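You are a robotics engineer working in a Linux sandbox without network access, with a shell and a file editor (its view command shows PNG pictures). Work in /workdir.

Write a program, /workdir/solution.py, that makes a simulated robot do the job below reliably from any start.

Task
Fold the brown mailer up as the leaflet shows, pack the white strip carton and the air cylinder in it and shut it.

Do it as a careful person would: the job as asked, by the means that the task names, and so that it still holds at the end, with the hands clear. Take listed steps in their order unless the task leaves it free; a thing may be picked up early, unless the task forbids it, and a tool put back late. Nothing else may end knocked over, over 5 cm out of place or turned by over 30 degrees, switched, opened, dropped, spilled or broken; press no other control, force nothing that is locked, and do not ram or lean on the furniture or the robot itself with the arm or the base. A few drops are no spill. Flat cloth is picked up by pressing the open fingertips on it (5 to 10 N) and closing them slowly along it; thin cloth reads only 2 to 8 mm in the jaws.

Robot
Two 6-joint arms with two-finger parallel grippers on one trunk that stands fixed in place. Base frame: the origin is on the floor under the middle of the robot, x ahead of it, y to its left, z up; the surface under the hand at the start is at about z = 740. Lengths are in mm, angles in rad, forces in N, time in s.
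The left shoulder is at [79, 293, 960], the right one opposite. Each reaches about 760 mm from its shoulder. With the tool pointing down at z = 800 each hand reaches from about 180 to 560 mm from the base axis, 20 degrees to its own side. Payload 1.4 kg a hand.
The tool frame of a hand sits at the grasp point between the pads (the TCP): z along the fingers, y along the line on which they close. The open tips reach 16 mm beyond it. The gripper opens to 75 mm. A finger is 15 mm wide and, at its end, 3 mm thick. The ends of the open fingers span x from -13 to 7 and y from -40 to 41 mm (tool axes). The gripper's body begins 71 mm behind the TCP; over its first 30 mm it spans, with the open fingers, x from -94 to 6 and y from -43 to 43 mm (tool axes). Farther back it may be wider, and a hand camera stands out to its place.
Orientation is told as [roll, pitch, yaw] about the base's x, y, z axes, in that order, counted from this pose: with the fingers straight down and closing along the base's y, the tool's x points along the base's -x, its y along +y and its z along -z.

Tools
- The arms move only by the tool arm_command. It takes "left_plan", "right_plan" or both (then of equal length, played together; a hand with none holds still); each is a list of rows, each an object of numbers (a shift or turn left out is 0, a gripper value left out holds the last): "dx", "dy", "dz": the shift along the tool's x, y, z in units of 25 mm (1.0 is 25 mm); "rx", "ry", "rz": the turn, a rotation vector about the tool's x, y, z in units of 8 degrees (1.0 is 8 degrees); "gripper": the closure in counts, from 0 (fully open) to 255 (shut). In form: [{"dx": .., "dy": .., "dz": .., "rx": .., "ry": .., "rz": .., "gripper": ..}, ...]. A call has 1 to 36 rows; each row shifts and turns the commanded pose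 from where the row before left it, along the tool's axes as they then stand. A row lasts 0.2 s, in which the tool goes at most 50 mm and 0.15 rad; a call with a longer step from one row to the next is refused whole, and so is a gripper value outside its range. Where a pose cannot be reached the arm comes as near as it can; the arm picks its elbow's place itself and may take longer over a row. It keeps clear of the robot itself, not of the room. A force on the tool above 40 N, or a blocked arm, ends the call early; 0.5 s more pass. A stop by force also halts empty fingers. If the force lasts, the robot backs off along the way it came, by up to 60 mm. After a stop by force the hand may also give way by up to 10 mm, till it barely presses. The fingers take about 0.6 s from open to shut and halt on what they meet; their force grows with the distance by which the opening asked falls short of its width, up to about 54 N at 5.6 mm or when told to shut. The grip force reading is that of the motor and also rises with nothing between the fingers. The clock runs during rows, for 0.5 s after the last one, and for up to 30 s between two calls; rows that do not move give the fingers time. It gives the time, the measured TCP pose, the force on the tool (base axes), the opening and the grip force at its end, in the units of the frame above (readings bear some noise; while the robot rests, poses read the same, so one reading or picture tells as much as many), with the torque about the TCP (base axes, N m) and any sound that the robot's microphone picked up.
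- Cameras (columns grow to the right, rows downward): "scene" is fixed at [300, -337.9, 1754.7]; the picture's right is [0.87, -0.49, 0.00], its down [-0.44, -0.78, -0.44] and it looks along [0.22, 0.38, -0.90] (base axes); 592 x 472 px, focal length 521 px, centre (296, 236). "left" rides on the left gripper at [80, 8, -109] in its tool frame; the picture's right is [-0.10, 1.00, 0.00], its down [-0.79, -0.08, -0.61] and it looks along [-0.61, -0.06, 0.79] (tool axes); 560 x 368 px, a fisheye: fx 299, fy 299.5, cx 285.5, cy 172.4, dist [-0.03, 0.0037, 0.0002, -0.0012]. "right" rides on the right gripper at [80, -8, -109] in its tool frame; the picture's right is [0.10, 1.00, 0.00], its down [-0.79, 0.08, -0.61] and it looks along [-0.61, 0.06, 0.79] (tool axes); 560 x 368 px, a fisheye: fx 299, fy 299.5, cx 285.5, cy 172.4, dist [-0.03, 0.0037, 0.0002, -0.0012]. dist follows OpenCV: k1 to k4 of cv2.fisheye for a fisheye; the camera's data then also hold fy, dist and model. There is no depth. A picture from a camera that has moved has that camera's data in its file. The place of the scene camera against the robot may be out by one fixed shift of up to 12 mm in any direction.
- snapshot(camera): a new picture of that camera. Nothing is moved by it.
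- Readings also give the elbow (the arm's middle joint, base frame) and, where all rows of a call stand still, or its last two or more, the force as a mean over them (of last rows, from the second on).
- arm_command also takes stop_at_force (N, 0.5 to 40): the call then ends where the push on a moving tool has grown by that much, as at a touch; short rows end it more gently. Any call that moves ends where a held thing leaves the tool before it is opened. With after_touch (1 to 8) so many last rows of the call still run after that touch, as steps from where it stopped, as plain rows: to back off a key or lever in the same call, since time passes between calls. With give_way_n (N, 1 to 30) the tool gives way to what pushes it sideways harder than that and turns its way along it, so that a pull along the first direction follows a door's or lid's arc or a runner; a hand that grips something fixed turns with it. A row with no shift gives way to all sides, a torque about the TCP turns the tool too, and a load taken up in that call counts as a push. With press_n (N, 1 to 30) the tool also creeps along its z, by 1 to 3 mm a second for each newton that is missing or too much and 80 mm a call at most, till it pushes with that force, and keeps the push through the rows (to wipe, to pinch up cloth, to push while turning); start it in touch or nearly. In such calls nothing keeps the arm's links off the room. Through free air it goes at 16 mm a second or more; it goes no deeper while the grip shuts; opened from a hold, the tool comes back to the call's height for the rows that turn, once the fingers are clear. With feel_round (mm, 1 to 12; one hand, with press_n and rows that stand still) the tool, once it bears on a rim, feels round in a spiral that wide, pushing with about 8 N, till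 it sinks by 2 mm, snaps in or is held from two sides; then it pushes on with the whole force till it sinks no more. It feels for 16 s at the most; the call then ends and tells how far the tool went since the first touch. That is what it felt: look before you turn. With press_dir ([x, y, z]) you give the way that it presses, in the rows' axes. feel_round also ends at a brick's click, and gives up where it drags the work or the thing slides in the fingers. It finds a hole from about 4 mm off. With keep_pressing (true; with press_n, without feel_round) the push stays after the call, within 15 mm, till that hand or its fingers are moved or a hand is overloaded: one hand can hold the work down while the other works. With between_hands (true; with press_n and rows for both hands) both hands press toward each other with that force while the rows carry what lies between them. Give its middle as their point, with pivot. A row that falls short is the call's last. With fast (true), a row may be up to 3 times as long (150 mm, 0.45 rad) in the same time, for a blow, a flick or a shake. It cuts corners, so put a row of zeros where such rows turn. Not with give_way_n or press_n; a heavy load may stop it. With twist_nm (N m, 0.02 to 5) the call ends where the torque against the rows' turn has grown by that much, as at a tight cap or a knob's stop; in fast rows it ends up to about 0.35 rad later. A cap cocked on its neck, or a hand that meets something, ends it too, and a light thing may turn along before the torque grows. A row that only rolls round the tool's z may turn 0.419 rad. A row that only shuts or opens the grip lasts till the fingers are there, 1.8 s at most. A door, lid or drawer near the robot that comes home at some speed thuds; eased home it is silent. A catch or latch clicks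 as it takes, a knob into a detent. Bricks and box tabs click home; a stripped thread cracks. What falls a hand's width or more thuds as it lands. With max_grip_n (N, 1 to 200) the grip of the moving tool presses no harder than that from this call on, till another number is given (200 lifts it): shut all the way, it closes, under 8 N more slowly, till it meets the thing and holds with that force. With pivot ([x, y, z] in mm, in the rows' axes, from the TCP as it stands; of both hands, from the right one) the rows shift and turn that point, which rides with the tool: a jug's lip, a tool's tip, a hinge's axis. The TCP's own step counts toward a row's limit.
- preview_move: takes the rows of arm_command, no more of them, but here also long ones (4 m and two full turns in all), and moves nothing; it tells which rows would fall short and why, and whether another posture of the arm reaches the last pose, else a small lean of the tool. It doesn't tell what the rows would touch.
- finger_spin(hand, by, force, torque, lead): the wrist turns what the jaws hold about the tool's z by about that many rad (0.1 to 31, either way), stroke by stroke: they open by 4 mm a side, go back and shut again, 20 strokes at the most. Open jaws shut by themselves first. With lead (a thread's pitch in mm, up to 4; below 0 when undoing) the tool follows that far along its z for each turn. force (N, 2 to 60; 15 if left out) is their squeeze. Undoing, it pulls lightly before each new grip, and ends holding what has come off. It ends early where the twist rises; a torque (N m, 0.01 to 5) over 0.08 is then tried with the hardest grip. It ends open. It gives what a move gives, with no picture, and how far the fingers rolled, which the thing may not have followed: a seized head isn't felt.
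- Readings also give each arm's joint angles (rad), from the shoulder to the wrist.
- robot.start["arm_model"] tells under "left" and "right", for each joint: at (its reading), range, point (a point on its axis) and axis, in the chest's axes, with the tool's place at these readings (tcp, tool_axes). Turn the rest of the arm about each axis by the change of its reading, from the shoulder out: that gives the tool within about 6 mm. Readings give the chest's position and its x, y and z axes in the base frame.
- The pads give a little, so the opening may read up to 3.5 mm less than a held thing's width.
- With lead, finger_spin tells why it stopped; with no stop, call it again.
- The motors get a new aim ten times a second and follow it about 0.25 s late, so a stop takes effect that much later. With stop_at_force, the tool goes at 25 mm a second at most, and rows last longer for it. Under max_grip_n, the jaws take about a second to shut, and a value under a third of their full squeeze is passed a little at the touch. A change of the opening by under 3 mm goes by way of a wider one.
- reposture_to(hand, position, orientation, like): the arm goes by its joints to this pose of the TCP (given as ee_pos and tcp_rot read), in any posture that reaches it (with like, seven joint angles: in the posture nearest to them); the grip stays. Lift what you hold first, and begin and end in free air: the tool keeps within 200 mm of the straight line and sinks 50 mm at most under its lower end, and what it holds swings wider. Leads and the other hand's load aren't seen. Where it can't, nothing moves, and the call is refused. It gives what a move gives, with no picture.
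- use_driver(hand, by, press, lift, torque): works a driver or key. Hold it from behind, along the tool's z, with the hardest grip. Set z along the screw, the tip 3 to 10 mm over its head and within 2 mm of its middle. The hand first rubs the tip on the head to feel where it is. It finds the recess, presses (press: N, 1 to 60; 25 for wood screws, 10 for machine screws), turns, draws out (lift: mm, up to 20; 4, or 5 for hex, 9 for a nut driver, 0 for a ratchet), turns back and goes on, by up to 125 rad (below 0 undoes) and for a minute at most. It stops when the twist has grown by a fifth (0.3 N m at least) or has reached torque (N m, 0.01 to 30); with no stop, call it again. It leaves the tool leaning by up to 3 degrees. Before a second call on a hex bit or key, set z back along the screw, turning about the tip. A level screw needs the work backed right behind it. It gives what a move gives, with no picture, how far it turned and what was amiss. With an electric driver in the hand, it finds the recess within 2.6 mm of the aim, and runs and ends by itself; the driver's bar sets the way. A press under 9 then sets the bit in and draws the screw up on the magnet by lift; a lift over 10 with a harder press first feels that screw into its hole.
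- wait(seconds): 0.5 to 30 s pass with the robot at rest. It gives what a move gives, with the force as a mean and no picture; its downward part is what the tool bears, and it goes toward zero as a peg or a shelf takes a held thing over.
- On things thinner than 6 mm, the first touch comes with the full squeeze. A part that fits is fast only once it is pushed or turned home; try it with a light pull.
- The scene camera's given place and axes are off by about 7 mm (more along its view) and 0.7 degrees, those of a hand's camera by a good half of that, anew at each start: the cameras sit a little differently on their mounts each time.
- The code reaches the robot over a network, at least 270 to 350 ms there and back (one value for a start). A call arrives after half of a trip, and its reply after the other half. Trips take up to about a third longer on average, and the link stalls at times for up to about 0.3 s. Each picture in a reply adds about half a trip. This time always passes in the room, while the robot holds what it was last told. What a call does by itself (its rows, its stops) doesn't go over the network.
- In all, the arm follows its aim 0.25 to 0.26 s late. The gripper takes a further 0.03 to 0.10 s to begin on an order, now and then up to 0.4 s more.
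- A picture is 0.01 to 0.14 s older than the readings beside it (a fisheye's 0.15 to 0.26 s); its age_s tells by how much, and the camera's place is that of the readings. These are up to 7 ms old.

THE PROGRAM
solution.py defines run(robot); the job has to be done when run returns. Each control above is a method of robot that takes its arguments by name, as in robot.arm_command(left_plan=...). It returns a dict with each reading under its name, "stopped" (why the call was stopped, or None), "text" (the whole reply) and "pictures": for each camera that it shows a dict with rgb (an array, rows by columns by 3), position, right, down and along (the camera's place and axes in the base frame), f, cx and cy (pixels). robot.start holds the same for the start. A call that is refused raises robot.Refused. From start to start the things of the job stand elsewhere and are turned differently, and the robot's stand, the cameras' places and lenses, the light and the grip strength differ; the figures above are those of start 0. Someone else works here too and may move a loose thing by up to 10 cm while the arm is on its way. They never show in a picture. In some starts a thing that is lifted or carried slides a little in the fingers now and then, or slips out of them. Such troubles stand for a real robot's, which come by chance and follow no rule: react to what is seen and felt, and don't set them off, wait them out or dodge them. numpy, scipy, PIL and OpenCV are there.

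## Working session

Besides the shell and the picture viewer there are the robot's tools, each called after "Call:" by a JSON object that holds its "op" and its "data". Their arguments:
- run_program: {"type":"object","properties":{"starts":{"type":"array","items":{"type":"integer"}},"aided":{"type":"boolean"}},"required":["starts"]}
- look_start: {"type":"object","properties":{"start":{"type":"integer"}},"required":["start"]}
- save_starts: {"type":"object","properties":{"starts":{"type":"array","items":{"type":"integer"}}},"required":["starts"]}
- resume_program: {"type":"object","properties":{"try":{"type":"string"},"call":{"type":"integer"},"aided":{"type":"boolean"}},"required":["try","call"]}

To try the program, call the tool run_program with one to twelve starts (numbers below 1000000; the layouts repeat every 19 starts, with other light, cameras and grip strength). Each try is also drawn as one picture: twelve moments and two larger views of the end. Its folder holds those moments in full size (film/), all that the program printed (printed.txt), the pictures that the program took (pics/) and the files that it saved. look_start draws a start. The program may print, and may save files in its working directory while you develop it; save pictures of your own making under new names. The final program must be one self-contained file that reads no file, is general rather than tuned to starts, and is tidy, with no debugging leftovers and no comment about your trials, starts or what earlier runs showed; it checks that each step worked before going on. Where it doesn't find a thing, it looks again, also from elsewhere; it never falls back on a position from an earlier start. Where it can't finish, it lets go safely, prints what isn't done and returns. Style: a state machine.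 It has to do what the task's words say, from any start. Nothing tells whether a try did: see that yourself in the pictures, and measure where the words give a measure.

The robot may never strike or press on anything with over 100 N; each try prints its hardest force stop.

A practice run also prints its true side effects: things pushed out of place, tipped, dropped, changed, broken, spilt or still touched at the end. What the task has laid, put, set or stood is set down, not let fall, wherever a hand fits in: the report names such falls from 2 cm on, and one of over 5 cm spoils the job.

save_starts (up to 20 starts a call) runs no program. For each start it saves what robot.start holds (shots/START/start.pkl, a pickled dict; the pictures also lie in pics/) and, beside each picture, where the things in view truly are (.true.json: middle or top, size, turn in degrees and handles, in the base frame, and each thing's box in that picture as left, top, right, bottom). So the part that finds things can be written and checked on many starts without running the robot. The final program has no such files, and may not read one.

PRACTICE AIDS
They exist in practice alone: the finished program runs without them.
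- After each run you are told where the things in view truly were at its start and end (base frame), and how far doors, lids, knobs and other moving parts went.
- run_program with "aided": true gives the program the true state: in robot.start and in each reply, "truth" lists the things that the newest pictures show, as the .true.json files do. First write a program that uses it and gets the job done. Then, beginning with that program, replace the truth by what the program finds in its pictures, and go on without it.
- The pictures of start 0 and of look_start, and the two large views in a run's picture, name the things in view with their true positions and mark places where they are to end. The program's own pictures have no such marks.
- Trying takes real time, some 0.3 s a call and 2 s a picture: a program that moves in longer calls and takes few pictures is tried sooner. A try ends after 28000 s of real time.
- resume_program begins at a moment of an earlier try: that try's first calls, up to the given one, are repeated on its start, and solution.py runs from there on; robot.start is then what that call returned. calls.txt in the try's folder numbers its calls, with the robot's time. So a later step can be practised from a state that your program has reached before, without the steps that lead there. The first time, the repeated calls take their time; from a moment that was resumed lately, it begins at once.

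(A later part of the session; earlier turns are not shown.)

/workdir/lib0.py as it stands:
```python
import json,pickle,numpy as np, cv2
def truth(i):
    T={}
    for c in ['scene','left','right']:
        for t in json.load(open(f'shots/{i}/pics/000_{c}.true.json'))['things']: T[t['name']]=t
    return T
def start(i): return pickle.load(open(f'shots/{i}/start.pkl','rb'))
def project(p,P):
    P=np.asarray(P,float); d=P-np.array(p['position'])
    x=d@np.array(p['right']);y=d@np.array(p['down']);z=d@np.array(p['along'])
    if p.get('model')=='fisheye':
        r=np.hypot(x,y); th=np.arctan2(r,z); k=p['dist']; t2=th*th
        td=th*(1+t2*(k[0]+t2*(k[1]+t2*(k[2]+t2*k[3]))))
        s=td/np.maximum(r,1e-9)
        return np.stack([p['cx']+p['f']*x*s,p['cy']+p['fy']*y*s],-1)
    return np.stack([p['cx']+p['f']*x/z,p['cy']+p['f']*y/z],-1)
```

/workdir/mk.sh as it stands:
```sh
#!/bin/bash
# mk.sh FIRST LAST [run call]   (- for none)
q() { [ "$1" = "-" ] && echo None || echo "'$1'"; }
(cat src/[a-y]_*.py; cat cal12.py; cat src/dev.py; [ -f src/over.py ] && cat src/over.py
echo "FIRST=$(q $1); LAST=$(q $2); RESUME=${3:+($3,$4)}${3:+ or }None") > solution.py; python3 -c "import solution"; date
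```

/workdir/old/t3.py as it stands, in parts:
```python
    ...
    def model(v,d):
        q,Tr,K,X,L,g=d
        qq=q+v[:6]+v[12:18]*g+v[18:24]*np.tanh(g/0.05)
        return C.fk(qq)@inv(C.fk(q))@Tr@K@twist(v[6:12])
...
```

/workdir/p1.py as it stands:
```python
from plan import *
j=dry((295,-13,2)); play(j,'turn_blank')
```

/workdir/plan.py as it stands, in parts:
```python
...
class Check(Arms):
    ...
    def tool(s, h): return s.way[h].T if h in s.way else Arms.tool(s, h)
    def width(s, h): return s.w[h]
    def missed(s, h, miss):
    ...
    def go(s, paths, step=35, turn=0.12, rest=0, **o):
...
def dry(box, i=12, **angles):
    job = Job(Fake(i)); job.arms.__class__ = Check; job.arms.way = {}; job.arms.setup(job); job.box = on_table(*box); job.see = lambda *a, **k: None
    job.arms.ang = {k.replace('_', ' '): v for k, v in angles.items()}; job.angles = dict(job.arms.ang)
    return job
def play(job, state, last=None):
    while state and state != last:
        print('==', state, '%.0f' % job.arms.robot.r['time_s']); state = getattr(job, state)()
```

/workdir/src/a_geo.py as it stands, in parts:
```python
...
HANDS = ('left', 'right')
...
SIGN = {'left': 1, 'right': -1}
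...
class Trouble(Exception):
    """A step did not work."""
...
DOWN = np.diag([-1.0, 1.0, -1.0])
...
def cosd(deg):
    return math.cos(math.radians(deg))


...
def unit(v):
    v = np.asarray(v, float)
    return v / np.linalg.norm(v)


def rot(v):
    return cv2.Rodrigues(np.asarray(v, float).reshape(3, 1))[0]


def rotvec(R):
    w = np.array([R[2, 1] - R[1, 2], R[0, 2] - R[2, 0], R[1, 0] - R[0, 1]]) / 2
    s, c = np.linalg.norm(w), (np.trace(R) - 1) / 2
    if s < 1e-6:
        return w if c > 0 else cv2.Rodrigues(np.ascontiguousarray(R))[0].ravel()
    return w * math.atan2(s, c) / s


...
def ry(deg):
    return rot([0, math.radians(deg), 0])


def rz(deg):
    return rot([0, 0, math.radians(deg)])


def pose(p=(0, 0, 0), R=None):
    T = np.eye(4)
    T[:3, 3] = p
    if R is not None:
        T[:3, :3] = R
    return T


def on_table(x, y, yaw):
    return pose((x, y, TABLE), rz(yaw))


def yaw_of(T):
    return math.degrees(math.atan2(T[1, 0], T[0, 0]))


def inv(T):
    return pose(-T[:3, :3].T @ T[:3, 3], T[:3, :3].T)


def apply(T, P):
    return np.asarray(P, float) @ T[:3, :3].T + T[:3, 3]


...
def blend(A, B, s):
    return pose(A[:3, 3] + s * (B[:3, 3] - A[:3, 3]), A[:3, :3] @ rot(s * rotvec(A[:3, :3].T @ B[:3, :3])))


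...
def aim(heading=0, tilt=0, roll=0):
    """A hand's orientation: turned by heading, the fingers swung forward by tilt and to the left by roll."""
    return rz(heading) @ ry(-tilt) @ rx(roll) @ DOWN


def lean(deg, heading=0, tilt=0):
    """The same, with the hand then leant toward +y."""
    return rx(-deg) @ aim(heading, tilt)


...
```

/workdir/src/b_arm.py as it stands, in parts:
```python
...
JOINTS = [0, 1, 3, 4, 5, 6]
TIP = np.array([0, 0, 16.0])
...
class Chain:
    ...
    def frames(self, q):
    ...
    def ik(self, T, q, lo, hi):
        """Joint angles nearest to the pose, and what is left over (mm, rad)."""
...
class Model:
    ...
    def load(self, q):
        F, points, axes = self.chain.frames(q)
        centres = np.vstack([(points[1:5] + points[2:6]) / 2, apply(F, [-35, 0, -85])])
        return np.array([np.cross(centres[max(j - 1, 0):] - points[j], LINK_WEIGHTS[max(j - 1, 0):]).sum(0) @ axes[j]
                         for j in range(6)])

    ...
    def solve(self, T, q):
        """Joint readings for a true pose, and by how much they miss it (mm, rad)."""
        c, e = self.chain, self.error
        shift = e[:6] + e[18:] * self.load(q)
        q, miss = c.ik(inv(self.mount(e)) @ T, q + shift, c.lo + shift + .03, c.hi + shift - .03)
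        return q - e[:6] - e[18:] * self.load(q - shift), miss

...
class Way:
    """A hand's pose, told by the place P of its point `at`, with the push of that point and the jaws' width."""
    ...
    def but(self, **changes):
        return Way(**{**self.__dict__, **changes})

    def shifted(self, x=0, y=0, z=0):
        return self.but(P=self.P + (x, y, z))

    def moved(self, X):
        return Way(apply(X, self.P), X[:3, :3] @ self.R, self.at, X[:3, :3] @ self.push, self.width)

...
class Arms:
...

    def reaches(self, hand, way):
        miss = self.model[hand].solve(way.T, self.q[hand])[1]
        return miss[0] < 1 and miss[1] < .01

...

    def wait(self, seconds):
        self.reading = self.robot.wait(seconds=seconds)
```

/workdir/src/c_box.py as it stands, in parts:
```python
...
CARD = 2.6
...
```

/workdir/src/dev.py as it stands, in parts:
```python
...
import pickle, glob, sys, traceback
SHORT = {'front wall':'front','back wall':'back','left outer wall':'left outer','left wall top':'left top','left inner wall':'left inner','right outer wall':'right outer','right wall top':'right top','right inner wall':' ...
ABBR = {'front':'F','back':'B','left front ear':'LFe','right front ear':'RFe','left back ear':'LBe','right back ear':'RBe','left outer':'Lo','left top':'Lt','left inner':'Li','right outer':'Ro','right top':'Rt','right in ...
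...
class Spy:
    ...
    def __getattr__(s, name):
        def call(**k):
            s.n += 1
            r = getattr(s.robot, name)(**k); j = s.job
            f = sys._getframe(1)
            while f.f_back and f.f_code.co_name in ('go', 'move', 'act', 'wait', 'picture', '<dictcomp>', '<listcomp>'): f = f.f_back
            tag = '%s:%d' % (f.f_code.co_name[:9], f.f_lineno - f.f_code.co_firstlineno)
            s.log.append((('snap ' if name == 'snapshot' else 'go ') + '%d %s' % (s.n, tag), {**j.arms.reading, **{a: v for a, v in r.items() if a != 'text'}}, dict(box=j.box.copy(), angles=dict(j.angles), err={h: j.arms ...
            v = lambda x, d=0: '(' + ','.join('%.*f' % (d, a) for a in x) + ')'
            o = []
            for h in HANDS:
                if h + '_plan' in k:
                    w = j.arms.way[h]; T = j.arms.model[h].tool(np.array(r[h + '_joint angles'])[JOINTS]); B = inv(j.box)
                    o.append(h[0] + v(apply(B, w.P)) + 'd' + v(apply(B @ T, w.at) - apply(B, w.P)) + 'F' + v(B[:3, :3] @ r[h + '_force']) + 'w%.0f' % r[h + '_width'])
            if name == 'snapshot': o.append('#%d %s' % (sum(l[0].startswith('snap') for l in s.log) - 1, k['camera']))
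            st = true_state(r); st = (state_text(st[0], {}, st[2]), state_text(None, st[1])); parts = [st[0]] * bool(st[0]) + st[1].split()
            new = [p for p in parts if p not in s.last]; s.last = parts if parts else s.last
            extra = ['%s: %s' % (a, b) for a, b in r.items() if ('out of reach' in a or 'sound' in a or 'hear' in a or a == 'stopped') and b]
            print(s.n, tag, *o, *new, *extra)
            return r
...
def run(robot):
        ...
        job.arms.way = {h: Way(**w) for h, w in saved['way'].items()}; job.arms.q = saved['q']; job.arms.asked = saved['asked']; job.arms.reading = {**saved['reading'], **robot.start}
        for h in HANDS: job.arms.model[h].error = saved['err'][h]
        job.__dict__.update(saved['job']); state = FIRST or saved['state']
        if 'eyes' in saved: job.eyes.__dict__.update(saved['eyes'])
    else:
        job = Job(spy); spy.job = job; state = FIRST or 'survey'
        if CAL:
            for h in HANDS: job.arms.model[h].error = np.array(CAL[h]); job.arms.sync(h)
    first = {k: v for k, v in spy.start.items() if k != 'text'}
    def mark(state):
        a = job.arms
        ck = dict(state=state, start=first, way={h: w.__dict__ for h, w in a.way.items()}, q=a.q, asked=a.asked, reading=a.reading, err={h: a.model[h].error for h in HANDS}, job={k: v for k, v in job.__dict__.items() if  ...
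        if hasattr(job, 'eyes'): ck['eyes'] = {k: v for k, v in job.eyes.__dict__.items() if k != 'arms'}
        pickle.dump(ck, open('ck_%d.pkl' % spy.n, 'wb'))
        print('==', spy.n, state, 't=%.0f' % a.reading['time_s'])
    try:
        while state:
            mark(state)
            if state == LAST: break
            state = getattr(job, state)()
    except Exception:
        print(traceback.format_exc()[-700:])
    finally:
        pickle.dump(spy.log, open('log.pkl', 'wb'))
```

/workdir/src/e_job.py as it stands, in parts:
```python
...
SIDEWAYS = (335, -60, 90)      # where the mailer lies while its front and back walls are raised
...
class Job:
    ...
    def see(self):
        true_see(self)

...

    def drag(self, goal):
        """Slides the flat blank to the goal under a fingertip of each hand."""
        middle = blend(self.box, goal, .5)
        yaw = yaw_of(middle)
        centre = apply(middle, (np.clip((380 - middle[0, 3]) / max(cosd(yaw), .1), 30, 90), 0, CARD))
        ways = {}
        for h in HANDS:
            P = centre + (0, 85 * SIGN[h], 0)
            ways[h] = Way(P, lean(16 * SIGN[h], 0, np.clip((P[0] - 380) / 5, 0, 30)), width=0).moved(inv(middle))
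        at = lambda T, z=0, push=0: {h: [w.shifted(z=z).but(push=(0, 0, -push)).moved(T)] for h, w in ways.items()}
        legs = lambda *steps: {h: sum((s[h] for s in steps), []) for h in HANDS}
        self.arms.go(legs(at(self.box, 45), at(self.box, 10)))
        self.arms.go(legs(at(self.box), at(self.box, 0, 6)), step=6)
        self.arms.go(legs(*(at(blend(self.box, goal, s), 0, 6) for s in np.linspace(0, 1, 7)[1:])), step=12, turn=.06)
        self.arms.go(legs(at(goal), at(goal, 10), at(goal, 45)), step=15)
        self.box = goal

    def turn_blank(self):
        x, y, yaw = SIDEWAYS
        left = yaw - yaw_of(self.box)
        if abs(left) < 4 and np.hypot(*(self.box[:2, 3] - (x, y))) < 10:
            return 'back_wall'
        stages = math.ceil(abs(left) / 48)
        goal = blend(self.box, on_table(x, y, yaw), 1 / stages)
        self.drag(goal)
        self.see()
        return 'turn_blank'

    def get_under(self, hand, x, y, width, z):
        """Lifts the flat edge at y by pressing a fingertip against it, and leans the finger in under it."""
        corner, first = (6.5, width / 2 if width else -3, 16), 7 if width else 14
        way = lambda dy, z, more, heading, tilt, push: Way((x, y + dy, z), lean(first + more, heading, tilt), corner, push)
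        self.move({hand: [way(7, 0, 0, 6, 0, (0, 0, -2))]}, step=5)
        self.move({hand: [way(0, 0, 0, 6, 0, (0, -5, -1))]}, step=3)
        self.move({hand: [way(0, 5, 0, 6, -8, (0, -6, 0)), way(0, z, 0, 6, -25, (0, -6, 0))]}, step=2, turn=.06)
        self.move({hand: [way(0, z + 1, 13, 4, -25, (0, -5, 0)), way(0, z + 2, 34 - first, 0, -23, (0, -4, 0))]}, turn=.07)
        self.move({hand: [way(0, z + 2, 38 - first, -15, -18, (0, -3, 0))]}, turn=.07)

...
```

```bash
cd /workdir; head -50 runs/020_start12/printed.txt | cut -c1-200; grep "drag:14" runs/020_start12/printed.txt | awk 'NR%10==1' | cut -c1-150
```

```text
== 0 survey t=0
1 true_see:1 #0 scene M(295,-13,1.9)
   see M(295,-13,1.9)
== 1 turn_blank t=0
2 drag:11 l(117,78,13)d(-1,1,3)F(-1,-0,1)w0 r(48,-78,13)d(3,1,1)F(0,1,2)w0
3 drag:12 l(117,78,3)d(0,1,-0)F(-1,1,6)w0 r(48,-78,3)d(0,-0,-1)F(-3,-1,7)w0
4 drag:13 l(49,113,3)d(25,2,0)F(5,0,4)w0 r(108,-47,3)d(-22,-15,-0)F(-4,-2,9)w0 M(300,-17,20.1)
5 drag:14 l(49,113,48)d(-1,1,-4)F(-0,-0,-1)w0 r(108,-47,48)d(-1,-0,-4)F(-1,0,-1)w0 M(301,-19,22.9 t0 z1)
6 true_see:1 #1 scene
   see M(301,-19,22.9)
== 6 turn_blank t=13
7 drag:11 l(144,65,13)d(-2,-0,4)F(0,-2,1)w0 r(36,-65,13)d(3,1,4)F(-0,-0,1)w0
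8 drag:12 l(144,65,3)d(1,1,-1)F(-2,2,6)w0 r(36,-65,3)d(-1,-2,-1)F(-1,0,7)w0 M(301,-19,22.9)
9 drag:13 l(92,109,3)d(29,-13,1)F(5,-1,3)w0 r(74,-60,3)d(-23,-5,-1)F(-5,-0,7)w0 M(302,-22,32.3 t0 z1)
10 drag:14 l(92,109,48)d(-1,2,-2)F(-1,-1,-1)w0 r(74,-60,48)d(-3,-1,-5)F(0,0,-2)w0 M(301,-24,34.2 t0 z1)
11 true_see:1 #2 scene
   see M(301,-24,34.2)
== 11 turn_blank t=24
12 drag:11 l(153,57,13)d(-0,1,1)F(-0,-2,0)w0 r(27,-57,13)d(2,-1,2)F(-1,-0,1)w0 M(301,-24,34.4 t0 z1)
13 drag:12 l(153,57,3)d(2,0,-1)F(-2,2,7)w0 r(27,-57,3)d(-0,-2,-0)F(0,1,6)w0 M(301,-24,34.4)
14 drag:13 l(113,97,3)d(27,-20,0)F(4,-2,3)w0 r(54,-62,3)d(-24,1,-1)F(-5,1,6)w0 M(301,-27,38.6)
15 drag:14 l(113,97,48)d(-1,2,-4)F(-0,-1,-2)w0 r(54,-62,48)d(-3,1,-4)F(-1,-0,-1)w0 M(298,-28,40.3 t0 z1)
16 true_see:1 #3 scene
   see M(298,-28,40.3)
== 16 turn_blank t=34
17 drag:11 l(158,51,13)d(2,1,2)F(1,-0,1)w0 r(22,-51,13)d(2,2,4)F(0,-1,1)w0 M(298,-28,40.2 t0 z1)
18 drag:12 l(158,51,3)d(2,1,-1)F(-0,1,7)w0 r(22,-51,3)d(-1,-3,-0)F(1,-0,8)w0 M(298,-28,40.2)
19 drag:13 l(125,89,3)d(24,-20,1)F(3,-3,3)w0 r(46,-61,3)d(-22,5,-1)F(-3,0,6)w0 M(299,-30,43.1)
20 drag:14 l(125,89,48)d(1,3,-4)F(0,0,-1)w0 r(46,-61,48)d(-2,2,-3)F(-0,-0,-1)w0 M(297,-31,44.2 t0 z1)
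21 true_see:1 #4 scene
   see M(297,-31,44.2)
== 21 turn_blank t=43
22 drag:11 l(168,33,13)d(-3,-0,1)F(1,-1,1)w0 r(12,-33,13)d(2,-2,6)F(4,-2,-1)w0 M(297,-31,44.3 t0 z1)
23 drag:12 l(168,33,3)d(-1,0,-1)F(-1,2,7)w0 r(12,-33,3)d(-3,-3,-1)F(0,0,5)w0 M(297,-31,44.3)
24 drag:13 l(101,96,3)d(27,-19,0)F(3,-2,4)w0 r(39,-62,3)d(-26,12,-0)F(-7,2,6)w0 M(300,-40,53.0)
25 drag:14 l(101,96,48)d(-1,2,-4)F(-0,-1,-3)w0 r(39,-62,48)d(-2,4,-3)F(3,0,-2)w0 M(301,-41,55.0 t0 z1)
26 true_see:1 #5 scene
   see M(301,-41,55.0)
== 26 turn_blank t=55
27 drag:11 l(171,26,13)d(1,-1,-1)F(0,-0,1)w0 r(9,-26,13)d(0,-1,3)F(-1,-1,3)w0
28 drag:12 l(171,26,3)d(2,-1,-1)F(-0,1,7)w0 r(9,-26,3)d(-2,-2,-1)F(-5,1,8)w0 M(301,-41,55.0)
29 drag:13 l(130,81,3)d(20,-23,1)F(2,-3,1)w0 r(26,-54,3)d(-16,12,-0)F(-3,3,6)w0 M(310,-46,60.1)
30 drag:14 l(130,81,48)d(-1,3,-3)F(0,1,-0)w0 r(26,-54,48)d(0,3,-2)F(1,-0,-1)w0 M(313,-46,61.3 t0 z1)
31 true_see:1 #6 scene
   see M(313,-46,61.3)
== 31 turn_blank t=65
32 drag:11 l(172,21,13)d(-0,2,-0)F(-2,3,1)w0 r(8,-21,13)d(1,-1,2)F(0,-0,2)w0
33 drag:12 l(172,21,3)d(-1,1,-1)F(-0,4,6)w0 r(8,-21,3)d(-2,-2,-0)F(-2,0,6)w0 M(313,-46,61.3)
34 drag:13 l(139,76,3)d(22,-32,1)F(2,-3,4)w0 r(15,-41,3)d(-10,14,-0)F(-2,4,6)w0
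35 drag:14 l(139,76,48)d(-0,3,-4)F(-0,-1,-1)w0 r(15,-41,48)d(-1,3,-4)F(-1,1,-0)w0 M(315,-46,61.7)
5 drag:14 l(49,113,48)d(-1,1,-4)F(-0,-0,-1)w0 r(108,-47,48)d(-1,-0,-4)F(-1,0,-1)w0 M(301,-19,22.9 t0 z1)
55 drag:14 l(144,72,48)d(1,3,-6)F(-0,2,-0)w0 r(10,-33,48)d(-0,3,-4)F(-1,-0,-1)w0 M(320,-49,65.5)
105 drag:14 l(166,44,48)d(1,5,-5)F(0,-1,-1)w0 r(12,-26,48)d(-0,3,-5)F(-0,-1,0)w0 M(319,-58,74.3)
155 drag:14 l(170,36,48)d(4,4,-3)F(-1,0,-2)w0 r(11,-24,48)d(3,3,-5)F(-0,-0,-0)w0 M(320,-59,76.6 t0 z1)
205 drag:14 l(170,32,48)d(2,4,-3)F(1,1,-3)w0 r(8,-21,48)d(3,3,-6)F(0,1,-0)w0 M(322,-58,78.0 t0 z1)
255 drag:14 l(169,31,48)d(4,6,-3)F(-1,1,-2)w0 r(7,-19,48)d(4,-1,-9)F(-1,0,0)w0 M(324,-57,79.0)
305 drag:14 l(170,28,48)d(9,4,-3)F(-0,-1,-2)w0 r(6,-17,48)d(3,-2,-13)F(-0,0,-2)w0 M(325,-58,79.7)
355 drag:14 l(170,28,48)d(12,3,-3)F(0,0,-1)w0 r(6,-16,48)d(3,-5,-18)F(-1,3,-1)w0
405 drag:14 l(170,30,48)d(14,2,-2)F(0,1,-1)w0 r(6,-14,48)d(1,-9,-20)F(-2,-0,-1)w0
455 drag:14 l(170,30,48)d(16,5,0)F(1,0,-2)w0 r(5,-12,48)d(1,-12,-22)F(-0,-1,-1)w0 M(329,-58,80.3)
```

```bash
cd /workdir; python3 - <<'E'
import pickle
s,calls=pickle.load(open('runs/019_start12/tape.pkl','rb'))
print(calls[46][0], calls[45][2]['text'][:1500])
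print(calls[45][1])
E
python3 - <<'E'
import sys; sys.path.insert(0,'/workdir')
import os; os.chdir('/workdir')
from plan import *
# replay one late cycle offline and see what rounding would do
c=pickle.load(open('runs/020_start12/ck_401.pkl','rb'))
print(np.abs(c['asked']['left'][:3,:3].T@c['asked']['left'][:3,:3]-np.eye(3)).max())
class R:
    Refused=Exception
    def __init__(s): s.start=c['start']; s.P=[]
    def arm_command(s,**k): s.P.append(k); return {**c['reading']}
r=R(); j=Job(r); j.arms.way={h:Way(**w) for h,w in c['way'].items()}; j.arms.q=dict(c['q']); j.arms.asked=dict(c['asked']); j.__dict__.update(c['job'])
for h in HANDS: j.arms.model[h].error=c['err'][h]
j.see=lambda:None; j.turn_blank()
for h in HANDS:
  for dec in (5,3,2):
    T=c['asked'][h].copy()
    for k in r.P:
        for row in k[h+'_plan']:
            v=np.round([row[a] for a in('dx','dy','dz','rx','ry','rz')],dec); T=T@pose(v[:3]*25,rot(v[3:]*np.radians(8)))
    print(h,dec,(T[:3,3]-j.arms.asked[h][:3,3]).round(3).tolist(),np.degrees(rotvec(T[:3,:3]@j.arms.asked[h][:3,:3].T)).round(3).tolist())
for k in r.P: print(len(k['left_plan']), k['left_plan'][0])
E
```

```text
wait time_s: 112.1
left_ee_pos: [294.0, 61.8, 789.4]
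left_tcp_rot: [0.014, 0.075, 0.03]
left_force: [-2.0, 5.8, 7.4]
left_moment: [-0.07, -0.11, -0.05]
left_width: 0.0
left_grasp_force: 37.4
left_joint angles: [0.688, 0.632, 0.0, 1.801, 0.775, 1.532, 0.716]
left_elbow: [197.1, 190.3, 1174.4]
right_ee_pos: [307.8, -105.5, 755.0]
right_tcp_rot: [0.195, 0.026, -0.231]
right_force: [-1.0, -0.2, 15.2]
right_moment: [0.09, -0.04, -0.04]
right_width: 0.0
right_grasp_force: 36.1
right_joint angles: [0.487, 0.546, 0.0, 2.149, 0.337, 1.407, 0.728]
right_elbow: [201.0, -228.9, 1184.7]
left joints allow a turn about the tool's z of: [2.967, -1.222]
chest position: [-0.3, 0.1, 959.9]
chest axes: [[1.0, 0.0, 0.0002], [0.0, 1.0, -0.0001], [-0.0002, 0.0001, 1.0]]
{'left_plan': [{'dx': 0.01531, 'dy': -0.36329, 'dz': 0.16272, 'rx': -0.5976, 'ry': -0.00142, 'rz': 0.00523}, {'dx': 0.00792, 'dy': -0.34726, 'dz': 0.19659, 'rx': -0.66146, 'ry': -0.00396, 'rz': 0.00483}, {'dx': 0.00299, 'dy': -0.33948, 'dz': 0.21936, 'rx': -0.88539, 'ry': -0.00673, 'rz': 0.00329}, {'dx': -0.0078, 'dy': -0.32439, 'dz': 0.23423, 'rx': -0.88219, 'ry': -0.00859, 'rz': 0.00075}, {'dx': -0.01704, 'dy': -0.30743, 'dz': 0.24795, 'rx': -0.87839, 'ry': -0.00921, 'rz': -0.00226}, {'dx': -0.02478, 'dy': -0.28849, 'dz': 0.2605, 'rx': -0.87453, 'ry': -0.00861, 'rz': -0.0053}, {'dx': -0.02712, 'dy': -0.23507, 'dz': 0.30276, 'rx': -0.33821, 'ry': -0.00525, 'rz': -0.00261}, {'dx': -0.02714, 'dy': -0.1775, 'dz': 0.34079, 'rx': -0.18405, 'ry': -0.00356, 'rz': -0.00168}]}
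3.885780586188048e-15
left 5 [0.0, 0.0, 0.0] [-0.0, -0.0, 0.0]
left 3 [0.007, 0.011, 0.011] [0.002, -0.001, 0.017]
left 2 [0.271, -0.298, -0.073] [-0.07, -0.017, -0.273]
right 5 [-0.0, 0.001, -0.0] [-0.0, -0.0, 0.0]
right 3 [-0.022, -0.034, 0.033] [0.004, -0.019, 0.008]
right 2 [-0.114, 0.533, -0.291] [-0.059, 0.115, -0.263]
3 {'dx': -0.47867, 'dy': -0.04399, 'dz': -0.04885, 'rx': 0.00714, 'ry': 0.1698, 'rz': 0.5961, 'gripper': 255}
4 {'dx': -0.01323, 'dy': 0.05415, 'dz': 0.19251, 'rx': -9e-05, 'ry': 0.00036, 'rz': -7e-05, 'gripper': 255}
6 {'dx': 0.17177, 'dy': 0.00413, 'dz': 0.00872, 'rx': -0.00773, 'ry': -0.04996, 'rz': -0.20355, 'gripper': 255}
6 {'dx': -0.02709, 'dy': -0.22594, 'dz': -0.1904, 'rx': 0.16787, 'ry': 0.0155, 'rz': -0.01117, 'gripper': 255}
```

```bash
cd /workdir; python3 - <<'E'
import re
s=open('src/e_job.py').read()
a=s.index('    def drag('); b=s.index('    def get_under')
s=s[:a]+'''    def drag(self, goal):
        """Slides the flat blank to the goal under a fingertip of each hand."""
        middle = blend(self.box, goal, .5)
        centre = apply(middle, (np.clip((380 - middle[0, 3]) / max(cosd(yaw_of(middle)), .1), 45, 85), 0, CARD))
        stops = [blend(self.box, goal, s) for s in np.linspace(0, 1, 7)]
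        track = {}
        for h in HANDS:
            P = centre + (0, 95 * SIGN[h], 0)
            way = Way(P, lean(16 * SIGN[h], 0, np.clip((P[0] - 380) / 5, 0, 30)), width=0).moved(inv(middle))
            ways = [way.moved(T) for T in stops]
            track[h] = [w.but(push=3 * unit(v + 1e-6) + (0, 0, -4))
                        for w, v in zip(ways, np.gradient([w.P for w in ways], axis=0))]
        free = lambda way, z: way.shifted(z=z).but(push=(0, 0, 0))
        self.arms.go({h: [free(track[h][0], 45), free(track[h][0], 10)] for h in HANDS})
        self.arms.go({h: [free(track[h][0], 0), track[h][0].but(push=(0, 0, -4))] for h in HANDS}, step=6)
        self.arms.go(track, step=12, turn=.06)
        lag = {h: self.arms.lag(h) * (1, 1, 0) for h in HANDS}
        if max(map(np.linalg.norm, lag.values())) > 5:
            self.arms.go({h: [track[h][-1].shifted(*lag[h])] for h in HANDS}, step=6)
        ends = {h: track[h][-1].but(P=apply(self.arms.tool(h), TIP)) for h in HANDS}
        self.arms.go({h: [w.but(push=(0, 0, -3)), free(w, 10), free(w, 45)] for h, w in ends.items()}, step=15)
        self.box = goal

    def turn_blank(self):
        x, y, yaw = SIDEWAYS
        left = yaw - yaw_of(self.box)
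        if abs(left) < 5 and np.hypot(*(self.box[:2, 3] - (x, y))) < 12:
            self.arms.anchor()
            return 'back_wall'
        stages = max(1, math.ceil(abs(left) / 50))
        goal = blend(self.box, on_table(x, y, yaw), 1 / stages)
        self.drag(goal)
        self.see()
        return 'turn_blank'

'''+s[b:]
open('src/e_job.py','w').write(s)
s=open('src/b_arm.py').read()
s=s.replace('''    def wait(self''','''    def anchor(self):
        """Sets the commanded poses anew, as they creep over many relative steps. The hands must be in free air."""
        for h in HANDS:
            R = self.asked[h][:3, :3] @ DOWN
            angles = [math.atan2(R[2, 1], R[2, 2]), -math.asin(R[2, 0]), math.atan2(R[1, 0], R[0, 0])]
            try:
                self.reading = self.robot.reposture_to(hand=h, position=self.asked[h][:3, 3].tolist(), orientation=angles,
                                                       like=self.reading[h + '_joint angles'])
            except self.robot.Refused:
                pass

    def wait(self''')
open('src/b_arm.py','w').write(s)
s=open('src/dev.py').read()
s=s.replace("            if state == LAST: break\n","            seen.append(state)\n            if state == LAST or seen.count(state) > 5: break\n").replace("    first = {k","    seen = []\n    first = {k")
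s=s.replace("            if name == 'snapshot': o","            if name == 'reposture_to': o.append(k['hand'] + v(np.array(r[k['hand'] + '_ee_pos']) - k['position'], 1) + ' t=%.1f' % r['time_s'])\n            if name == 'snapshot': o")
s=s.replace("'tuck flap':'flap'","'tuck flap':'flap'")
open('src/dev.py','w').write(s)
s=open('plan.py').read()
s=s.replace("    def width(s, h)","    def anchor(s): pass\n    def width(s, h)").replace("    while state and state != last:","    while state and state != last and hasattr(job, state):")
open('plan.py','w').write(s)
E
python3 p1.py | head -5; ./mk.sh survey front_wall
```

```text
== turn_blank 0
 0   3.9 drag:13      l-q4=0.14
== turn_blank 12
== turn_blank 23
== back_wall 23
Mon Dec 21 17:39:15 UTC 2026
```

Call:
{"op": "run_program", "data": {"starts": [12], "aided": true}}

```text
start 12: the program ran to its end; ended at 58 s after 31 calls; force stops 0; side effects: none; picture: runs/021_start12/film.png
truly, at the start (base frame, mm): brown mailer middle [295.0, -13.0, 741.0], turned -88.0 degrees; white strip carton middle [498.0, -335.0, 750.0], turned -36.0 degrees; brown mailer inside top [299.0, -12.0, 743.0], turned -88.0 degrees; air cylinder middle [407.0, 323.0, 749.0], turned 85.0 degrees; green plug gauge middle [432.0, -528.0, 782.0], turned -90.0 degrees; red plug gauge middle [432.0, -458.0, 782.0], turned -90.0 degrees; yellow oil bottle middle [462.0, -602.0, 790.0], turned -90.0 degrees; brown mailer left outer wall middle [290.0, 122.0, 741.0], turned to -0.0 degrees (shut 90.0, open 0.0); brown mailer left wall top middle [289.0, 157.0, 741.0], turned to 0.0 degrees (shut 90.0, open 0.0); brown mailer left back ear middle [380.0, 116.0, 741.0], turned to 0.0 degrees (shut 90.0, open 0.0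); brown mailer left inner wall middle [288.0, 191.0, 741.0], turned to 0.0 degrees (shut 90.0, open 0.0); brown mailer left front ear middle [202.0, 111.0, 741.0], turned to -0.0 degrees (shut 90.0, open 0.0); brown mailer back wall middle [385.0, -10.0, 741.0], turned to -0.0 degrees (shut 90.0, open 0.0); brown mailer left lid wing middle [471.0, 108.0, 741.0], turned to 0.0 degrees (shut 90.0, open 0.0); brown mailer front wall middle [204.0, -15.0, 741.0], turned to 0.0 degrees (shut 90.0, open 0.0); brown mailer lid middle [474.0, -7.0, 741.0], turned to -0.0 degrees (shut 90.0, open 0.0)
truly, at the end (base frame, mm): brown mailer middle [334.0, -59.0, 742.0], turned -2.0 degrees; white strip carton middle [498.0, -335.0, 750.0], turned -36.0 degrees; brown mailer inside top [335.0, -55.0, 743.0], turned -2.0 degrees; air cylinder middle [407.0, 323.0, 749.0], turned 85.0 degrees; brown mailer lid middle [340.0, 120.0, 742.0], turned to -0.0 degrees (shut 90.0, open 0.0); brown mailer front wall middle [332.0, -150.0, 742.0], turned to 0.1 degrees (shut 90.0, open 0.0); brown mailer tuck flap middle [342.0, 205.0, 742.0], turned to 0.2 degrees (shut 90.0, open 0.0); brown mailer back wall middle [337.0, 31.0, 742.0], turned to -0.0 degrees (shut 90.0, open 0.0); brown mailer left lid wing middle [224.0, 124.0, 742.0], turned to 0.2 degrees (shut 90.0, open 0.0); brown mailer right outer wall middle [469.0, -63.0, 742.0], turned to 0.0 degrees (shut 90.0, open 0.0); brown mailer right lid wing middle [455.0, 117.0, 742.0], turned to 0.2 degrees (shut 90.0, open 0.0); brown mailer right front ear middle [458.0, -152.0, 742.0], turned to 0.0 degrees (shut 90.0, open 0.0); brown mailer left outer wall middle [200.0, -55.0, 742.0], turned to 0.0 degrees (shut 90.0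, open 0.0); brown mailer left back ear middle [211.0, 33.0, 742.0], turned to 0.2 degrees (shut 90.0, open 0.0); brown mailer left front ear middle [206.0, -145.0, 742.0], turned to 0.0 degrees (shut 90.0, open 0.0); brown mailer right back ear middle [463.0, 26.0, 742.0], turned to 0.1 degrees (shut 90.0, open 0.0)
truly, parts that move: brown mailer left outer wall turns from 90 (shut) to 0 (open) degrees: -0 at the start, -0 to -0 on the way, 0 at the end; brown mailer left wall top turns from 90 (shut) to 0 (open) degrees: 0 at the start, 0 to 0 on the way, -0 at the end; brown mailer left back ear turns from 90 (shut) to 0 (open) degrees: 0 at the start, 0 to 0.2 on the way, 0.2 at the end; brown mailer left inner wall turns from 90 (shut) to 0 (open) degrees: 0 at the start, 0 to 0 on the way, -0 at the end; brown mailer left front ear turns from 90 (shut) to 0 (open) degrees: -0 at the start, -0 to -0 on the way, 0 at the end; brown mailer back wall turns from 90 (shut) to 0 (open) degrees: -0 at the start, -0 to -0 on the way, -0 at the end; brown mailer left lid wing turns from 90 (shut) to 0 (open) degrees: 0 at the start, 0 to 0.2 on the way, 0.2 at the end; brown mailer front wall turns from 90 (shut) to 0 (open) degrees: 0 at the start, 0 to 0.1 on the way, 0.1 at the end
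-1)F(-1,1,4)w0 r(44,-87,3)d(3,-2,-0)F(-0,1,4)w0
4 drag:15 l(46,122,3)d(-3,0,0)F(4,-1,4)w0 r(111,-56,3)d(18,7,-0)F(-7,-2,4)w0 M(300,-33,35.9 t0 z1)
5 drag:18 l(49,122,3)d(-7,1,-0)F(1,0,5)w0 r(93,-63,3)d(34,14,0)F(4,1,3)w0
6 drag:20 l(41,123,47)d(-4,-0,-0)F(1,0,-2)w0 r(128,-49,48)d(-1,-1,-4)F(0,1,-1)w0
7 true_see:1 #1 scene
   see M(300,-33,35.9)
== 7 turn_blank t=15
8 drag:13 l(157,62,13)d(-1,-2,4)F(-0,-0,2)w0 r(13,-62,13)d(4,-1,5)F(-3,-0,2)w0
9 drag:14 l(157,62,3)d(0,-0,-1)F(-1,-1,5)w0 r(13,-62,3)d(0,-3,-0)F(1,-0,4)w0 M(300,-34,35.9)
10 drag:15 l(118,105,3)d(-3,1,1)F(3,-5,4)w0 r(46,-70,3)d(17,-6,-0)F(-4,0,3)w0 M(312,-43,57.8 t0 z1)
11 drag:18 l(121,104,3)d(-6,3,-0)F(1,0,4)w0 r(29,-65,3)d(34,-11,1)F(5,-2,1)w0 M(312,-43,57.8)
12 drag:20 l(115,107,48)d(-2,1,-3)F(-2,3,-0)w0 r(63,-76,49)d(-3,-1,-2)F(1,1,-3)w0 M(312,-43,57.8 t0 z1)
13 true_see:1 #2 scene
   see M(312,-43,57.8)
== 13 turn_blank t=27
14 drag:13 l(176,26,13)d(-1,0,2)F(1,-3,-2)w0 r(-6,-26,13)d(2,0,2)F(-1,0,1)w0 M(312,-43,58.0 t0 z1)
15 drag:14 l(176,26,3)d(-0,-0,-0)F(-1,-1,5)w0 r(-6,-26,3)d(-1,-2,-0)F(1,-1,4)w0 M(312,-43,58.0)
16 drag:15 l(133,87,3)d(-1,-0,0)F(2,-4,2)w0 r(7,-54,3)d(7,-11,-0)F(-5,5,5)w0 M(325,-55,75.5)
17 drag:18 l(134,87,3)d(-2,1,0)F(2,-2,4)w0 r(-0,-43,3)d(14,-21,-0)F(0,-1,4)w0
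18 drag:20 l(132,89,48)d(-2,2,-1)F(0,0,-2)w0 r(14,-64,48)d(-3,-0,-3)F(-3,2,-1)w0 M(325,-55,75.6 t0 z1)
19 true_see:1 #3 scene
   see M(325,-55,75.6)
== 19 turn_blank t=38
20 drag:13 l(179,12,13)d(1,0,2)F(-0,-1,0)w0 r(-9,-12,13)d(-1,-2,3)F(1,-1,2)w0
21 drag:14 l(179,12,3)d(2,0,-0)F(-0,-1,3)w0 r(-9,-12,3)d(-2,-2,-0)F(-1,0,6)w0 M(325,-55,75.6)
22 drag:15 l(169,45,3)d(2,-3,-0)F(2,-4,4)w0 r(-8,-25,3)d(-0,-9,0)F(-2,2,4)w0 M(332,-59,84.0)
23 drag:18 l(166,48,3)d(3,-3,0)F(3,-4,5)w0 r(-8,-16,3)d(1,-17,0)F(-0,-2,4)w0 M(332,-59,84.7)
24 drag:20 l(169,46,48)d(-0,3,-3)F(1,0,-1)w0 r(-6,-33,48)d(-2,2,-5)F(-2,3,-1)w0 M(332,-59,84.9 t0 z1)
25 true_see:1 #4 scene
   see M(332,-59,84.9)
== 25 turn_blank t=48
26 drag:13 l(180,4,13)d(-1,0,-0)F(-0,-1,-0)w0 r(-10,-4,13)d(1,-2,4)F(-1,1,2)w0
27 drag:14 l(180,4,3)d(1,-0,-0)F(0,2,5)w0 r(-10,-4,3)d(-2,-1,-0)F(-3,1,4)w0 M(332,-59,84.9)
28 drag:15 l(178,17,3)d(0,-1,0)F(1,-5,5)w0 r(-10,-8,3)d(-1,-8,-1)F(-1,5,4)w0 M(335,-60,88.2)
29 drag:18 l(178,18,3)d(1,-1,1)F(1,-4,5)w0 r(-9,-1,3)d(-1,-14,-0)F(-1,0,6)w0 M(335,-59,88.2)
30 drag:20 l(179,17,48)d(2,3,-2)F(-0,-2,-0)w0 r(-10,-15,47)d(-1,0,-3)F(1,-2,-3)w0 M(334,-59,88.4 t0 z1)
31 true_see:1 #5 scene
   see M(334,-59,88.4)
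== 31 turn_blank t=58
```

```bash
cd /workdir; python3 - <<'E'
from plan import *
np.set_printoptions(precision=2)
c=pickle.load(open('runs/021_start12/ck_1.pkl','rb')); log=pickle.load(open('runs/021_start12/log.pkl','rb'))
class R:
    Refused=Exception
    def __init__(s): s.start=c['start']; s.n=1
    def arm_command(s,**k):
        s.n+=1; r=log[s.n][1]
        for h in HANDS:
            m=j.arms.model[h]; q=np.array(r[h+'_joint angles'])[JOINTS]; A=j.arms.asked[h]
            qa,_=m.chain.ik(A,q,m.chain.lo,m.chain.hi); F,p,a=m.chain.frames(q); J=np.vstack([np.cross(a,F[:3,3]-p).T/1000,a.T])
            w=np.linalg.solve(J.T,-(qa-q)*[80,80,80,10,10,10])
            tau=J.T@np.r_[r[h+'_force'],r[h+'_moment']]
            print(s.n,h,'asked-meas',(A[:3,3]-F[:3,3]).round(0),'dq',np.degrees(qa-q).round(1),'pred',w[:3].round(0),'read',r[h+'_force'],'tau',tau,'Kdq',-(qa-q)*[80,80,80,10,10,10])
        return r
r=R(); j=Job(r); j.arms.way={h:Way(**w) for h,w in c['way'].items()}; j.arms.q=dict(c['q']); j.arms.asked=dict(c['asked']); j.__dict__.update(c['job'])
for h in HANDS: j.arms.model[h].error=c['err'][h]
j.see=lambda:None; j.turn_blank()
E
```

```text
2 left asked-meas [-0. -0. -3.] dq [-0.1  0.7 -0.4  0.  -0.3 -0. ] pred [-8.  3.  1.] read [0.4, -0.8, 1.4] tau [ 0.19 -0.64 -0.43 -0.04 -0.17  0.06] Kdq [ 0.11 -1.    0.54 -0.    0.05  0.01]
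2 right asked-meas [-3. -1. -0.] dq [-0.1 -0.3  0.7 -0.3 -0.3  0.2] pred [ 6.  3. -0.] read [-0.1, 0.6, 2.2] tau [ 0.22 -0.66 -0.37  0.04 -0.19  0.02] Kdq [ 0.13  0.38 -1.02  0.06  0.06 -0.03]
3 left asked-meas [ -1.   4. -12.] dq [-0.1  1.3  0.4 -1.2  0.8 -0.2] pred [-2.  0.  4.] read [-1.5, 0.7, 4.1] tau [ 0.11 -1.39 -0.24  0.5  -0.14 -0.02] Kdq [ 0.19 -1.81 -0.51  0.2  -0.14  0.04]
3 right asked-meas [-7. -5. -8.] dq [ 0.2  0.9  0.9 -0.3  1.   0.1] pred [4. 1. 4.] read [-0.1, 0.9, 3.6] tau [ 0.29 -1.23 -0.75 -0.09 -0.36  0.04] Kdq [-0.22 -1.19 -1.3   0.06 -0.17 -0.01]
4 left asked-meas [-29.  12. -10.] dq [0.7 1.2 1.7 3.3 1.3 0.2] pred [7. 0. 4.] read [3.8, -0.9, 4.2] tau [-0.39 -2.17 -2.41 -0.99 -0.17  0.06] Kdq [-0.92 -1.63 -2.42 -0.58 -0.23 -0.03]
4 right asked-meas [ 3.  4. -8.] dq [ 0.4  0.8  0.1 -2.   0.3 -0.2] pred [-1. -2.  3.] read [-6.9, -2.5, 3.8] tau [ 0.61 -0.13  1.74  1.84 -0.27  0.14] Kdq [-0.58 -1.13 -0.14  0.35 -0.06  0.04]
5 left asked-meas [-25.  11. -10.] dq [0.5 1.6 0.8 3.7 1.3 0. ] pred [-1.  2.  5.] read [1.1, 0.5, 4.7] tau [-0.31 -1.69 -1.19 -0.27 -0.2   0.  ] Kdq [-0.68 -2.26 -1.08 -0.64 -0.22 -0.  ]
5 right asked-meas [-12.  -4.  -6.] dq [ 0.4  0.4  1.1  0.8  0.3 -0.1] pred [9. 3. 2.] read [4.1, 1.2, 3.3] tau [-0.51 -2.17 -2.12 -0.88 -0.02  0.01] Kdq [-0.6  -0.5  -1.59 -0.15 -0.06  0.02]
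6 left asked-meas [4. 0. 0.] dq [ 0.   0.2 -0.6  0.1  0.7  0. ] pred [-5.  2. -0.] read [1.2, 0.2, -2.4] tau [-0.28  0.46 -0.06 -0.34  0.24 -0.02] Kdq [-0.02 -0.27  0.87 -0.02 -0.12 -0.  ]
6 right asked-meas [1. 1. 4.] dq [ 0.  -0.3 -0.3  0.4  0.  -0. ] pred [-2. -1. -2.] read [0.0, 1.1, -1.0] tau [ 0.4   0.3   0.01 -0.2  -0.11  0.02] Kdq [-0.03  0.46  0.46 -0.07 -0.    0.  ]
```

```bash
cd /workdir; python3 - <<'E'
s=open('src/e_job.py').read()
a=s.index('    def drag('); b=s.index('    def get_under')
s=s[:a]+'''    def drag(self, goal):
        """Slides the flat blank toward the goal under two fingertips, set far apart on small panels."""
        spots = [(x, s * y, CARD) for x, y in ((-90, 127), (0, 135), (90, 127), (185, 115), (265, 0), (-90, 0)) for s in (1, -1)]
        for share in (1, .7, .5, .3):
            stops = [blend(self.box, goal, s) for s in np.linspace(0, share, 7)]
            tracks = [np.array([apply(T, spot) for T in stops]) for spot in spots]
            handy = {h: [t for t in tracks if t[:, 0].min() > 268 and self.arms.span(h, t).max() < 530] for h in HANDS}
            pairs = [((a - b)[:, 1].min(), a, b) for a in handy['left'] for b in handy['right']]
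            apart, *pair = max(pairs, key=lambda p: p[0], default=(0,))
            if apart > 190:
                break
        else:
            raise Trouble('the blank lies out of reach')
        ways = {h: [Way(P, self.arms.stance(h, P), push=2.5 * unit(v + 1e-6) + (0, 0, -4.5), width=0)
                    for P, v in zip(track, np.gradient(track, axis=0))] for h, track in zip(HANDS, pair)}
        both = lambda k, *legs: {h: [ways[h][k].shifted(z=z).but(push=(0, 0, -f)) for z, f in legs] for h in HANDS}
        self.arms.go(both(0, (45, 0), (10, 0)))
        self.arms.go(both(0, (0, 0), (0, 4.5)), step=6)
        self.arms.go(ways, step=16, turn=.08)
        self.arms.go(both(-1, (0, 4), (0, 0), (10, 0), (45, 0)), step=15)
        self.box = stops[-1]

    def turn_blank(self):
        x, y, yaw = SIDEWAYS
        left = yaw - yaw_of(self.box)
        if abs(left) < 5 and np.hypot(*(self.box[:2, 3] - (x, y))) < 12:
            self.arms.anchor()
            return 'back_wall'
        stages = max(1, math.ceil(abs(left) / 62))
        goal = blend(self.box, on_table(x, y, yaw), 1 / stages)
        self.drag(goal)
        self.see()
        return 'turn_blank'

'''+s[b:]
open('src/e_job.py','w').write(s)
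s=open('src/b_arm.py').read()
s=s.replace('''    def reaches(self''','''    def span(self, hand, P):
        """The distance of points from the arm's upright first axis."""
        return np.linalg.norm((P - self.model[hand].root[:3, 3])[..., :2], axis=-1)

    def stance(self, hand, P, heading=None):
        """A hand's easy orientation at P: upright when near, leaning toward its shoulder when far."""
        out = P - self.model[hand].root[:3, 3]
        bearing = math.degrees(math.atan2(out[1], out[0]))
        tilt = np.clip((self.span(hand, P) - 410) / 4, 0, 50)
        return rz(bearing) @ ry(-tilt) @ aim(-bearing / 2 if heading is None else heading - bearing)

    def reaches(self''')
open('src/b_arm.py','w').write(s)
s=open('src/dev.py').read()
s=s.replace("err={h: j.arms","asked=dict(j.arms.asked), err={h: j.arms")
open('src/dev.py','w').write(s)
E
cat > p2.py <<'E'
from plan import *
for i in range(19):
    m=truth(i)['brown mailer']; j=dry((*m['centre'][:2],m['yaw']+90),i); j.arms.quiet=True
    o=[]; st='turn_blank'
    while st=='turn_blank':
        try: st=j.turn_blank()
        except Trouble as e: o.append(str(e)); break
        o.append('(%.0f,%.0f,%.0f)'%(*j.box[:2,3],yaw_of(j.box))+str(j.arms.miss or ''))
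    print(i,m['centre'][:2],m['yaw']+90,*o[:-1])
E
python3 p2.py; python3 p1.py | head -5; ./mk.sh survey front_wall
```

```text
0 [430.0, 6.0] -26.0 (382,-27,32) (349,-50,73) (335,-60,90)
1 [396.0, -80.0] -33.0 (366,-70,29) (344,-63,72) (335,-60,90)
2 [296.0, -91.0] 17.0 (316,-76,54) (335,-60,90)
3 [325.0, 156.0] -28.0 (330,48,31) (335,-60,90)
4 [255.0, -80.0] -13.0 (295,-70,39) (335,-60,90)
5 [429.0, -18.0] -34.0 (382,-39,28) (349,-54,71) (335,-60,90)
6 [302.0, 124.0] 33.0 (335,-60,90)
7 [337.0, 41.0] -26.0 (336,-10,32) (335,-60,90)
8 [386.0, -60.0] 5.0 (360,-60,47) (335,-60,90)
9 [433.0, 15.0] 29.0 (364,-38,72) (335,-60,90)
10 [421.0, -210.0] 18.0 (378,-135,54) (335,-60,90)
11 [433.0, -60.0] -29.0 (384,-60,30) (350,-60,72) (335,-60,90)
12 [295.0, -13.0] 2.0 (315,-36,46) (335,-60,90)
13 [237.0, -3.0] 6.0 (286,-32,48) (335,-60,90)
14 [404.0, 7.0] -27.0 (370,-26,32) (345,-50,72) (335,-60,90)
15 [398.0, 80.0] 31.0 (354,-18,72) (335,-60,90)
16 [349.0, -28.0] 17.0 (342,-44,54) (335,-60,90)
17 [298.0, -78.0] 35.0 (335,-60,90)
18 [398.0, 30.0] -19.0 (366,-15,36) (344,-46,74) (335,-60,90)
== turn_blank 0
 0   3.5 drag:16      l-q4=0.14
== turn_blank 11
== turn_blank 20
== back_wall 20
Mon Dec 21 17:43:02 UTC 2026
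```

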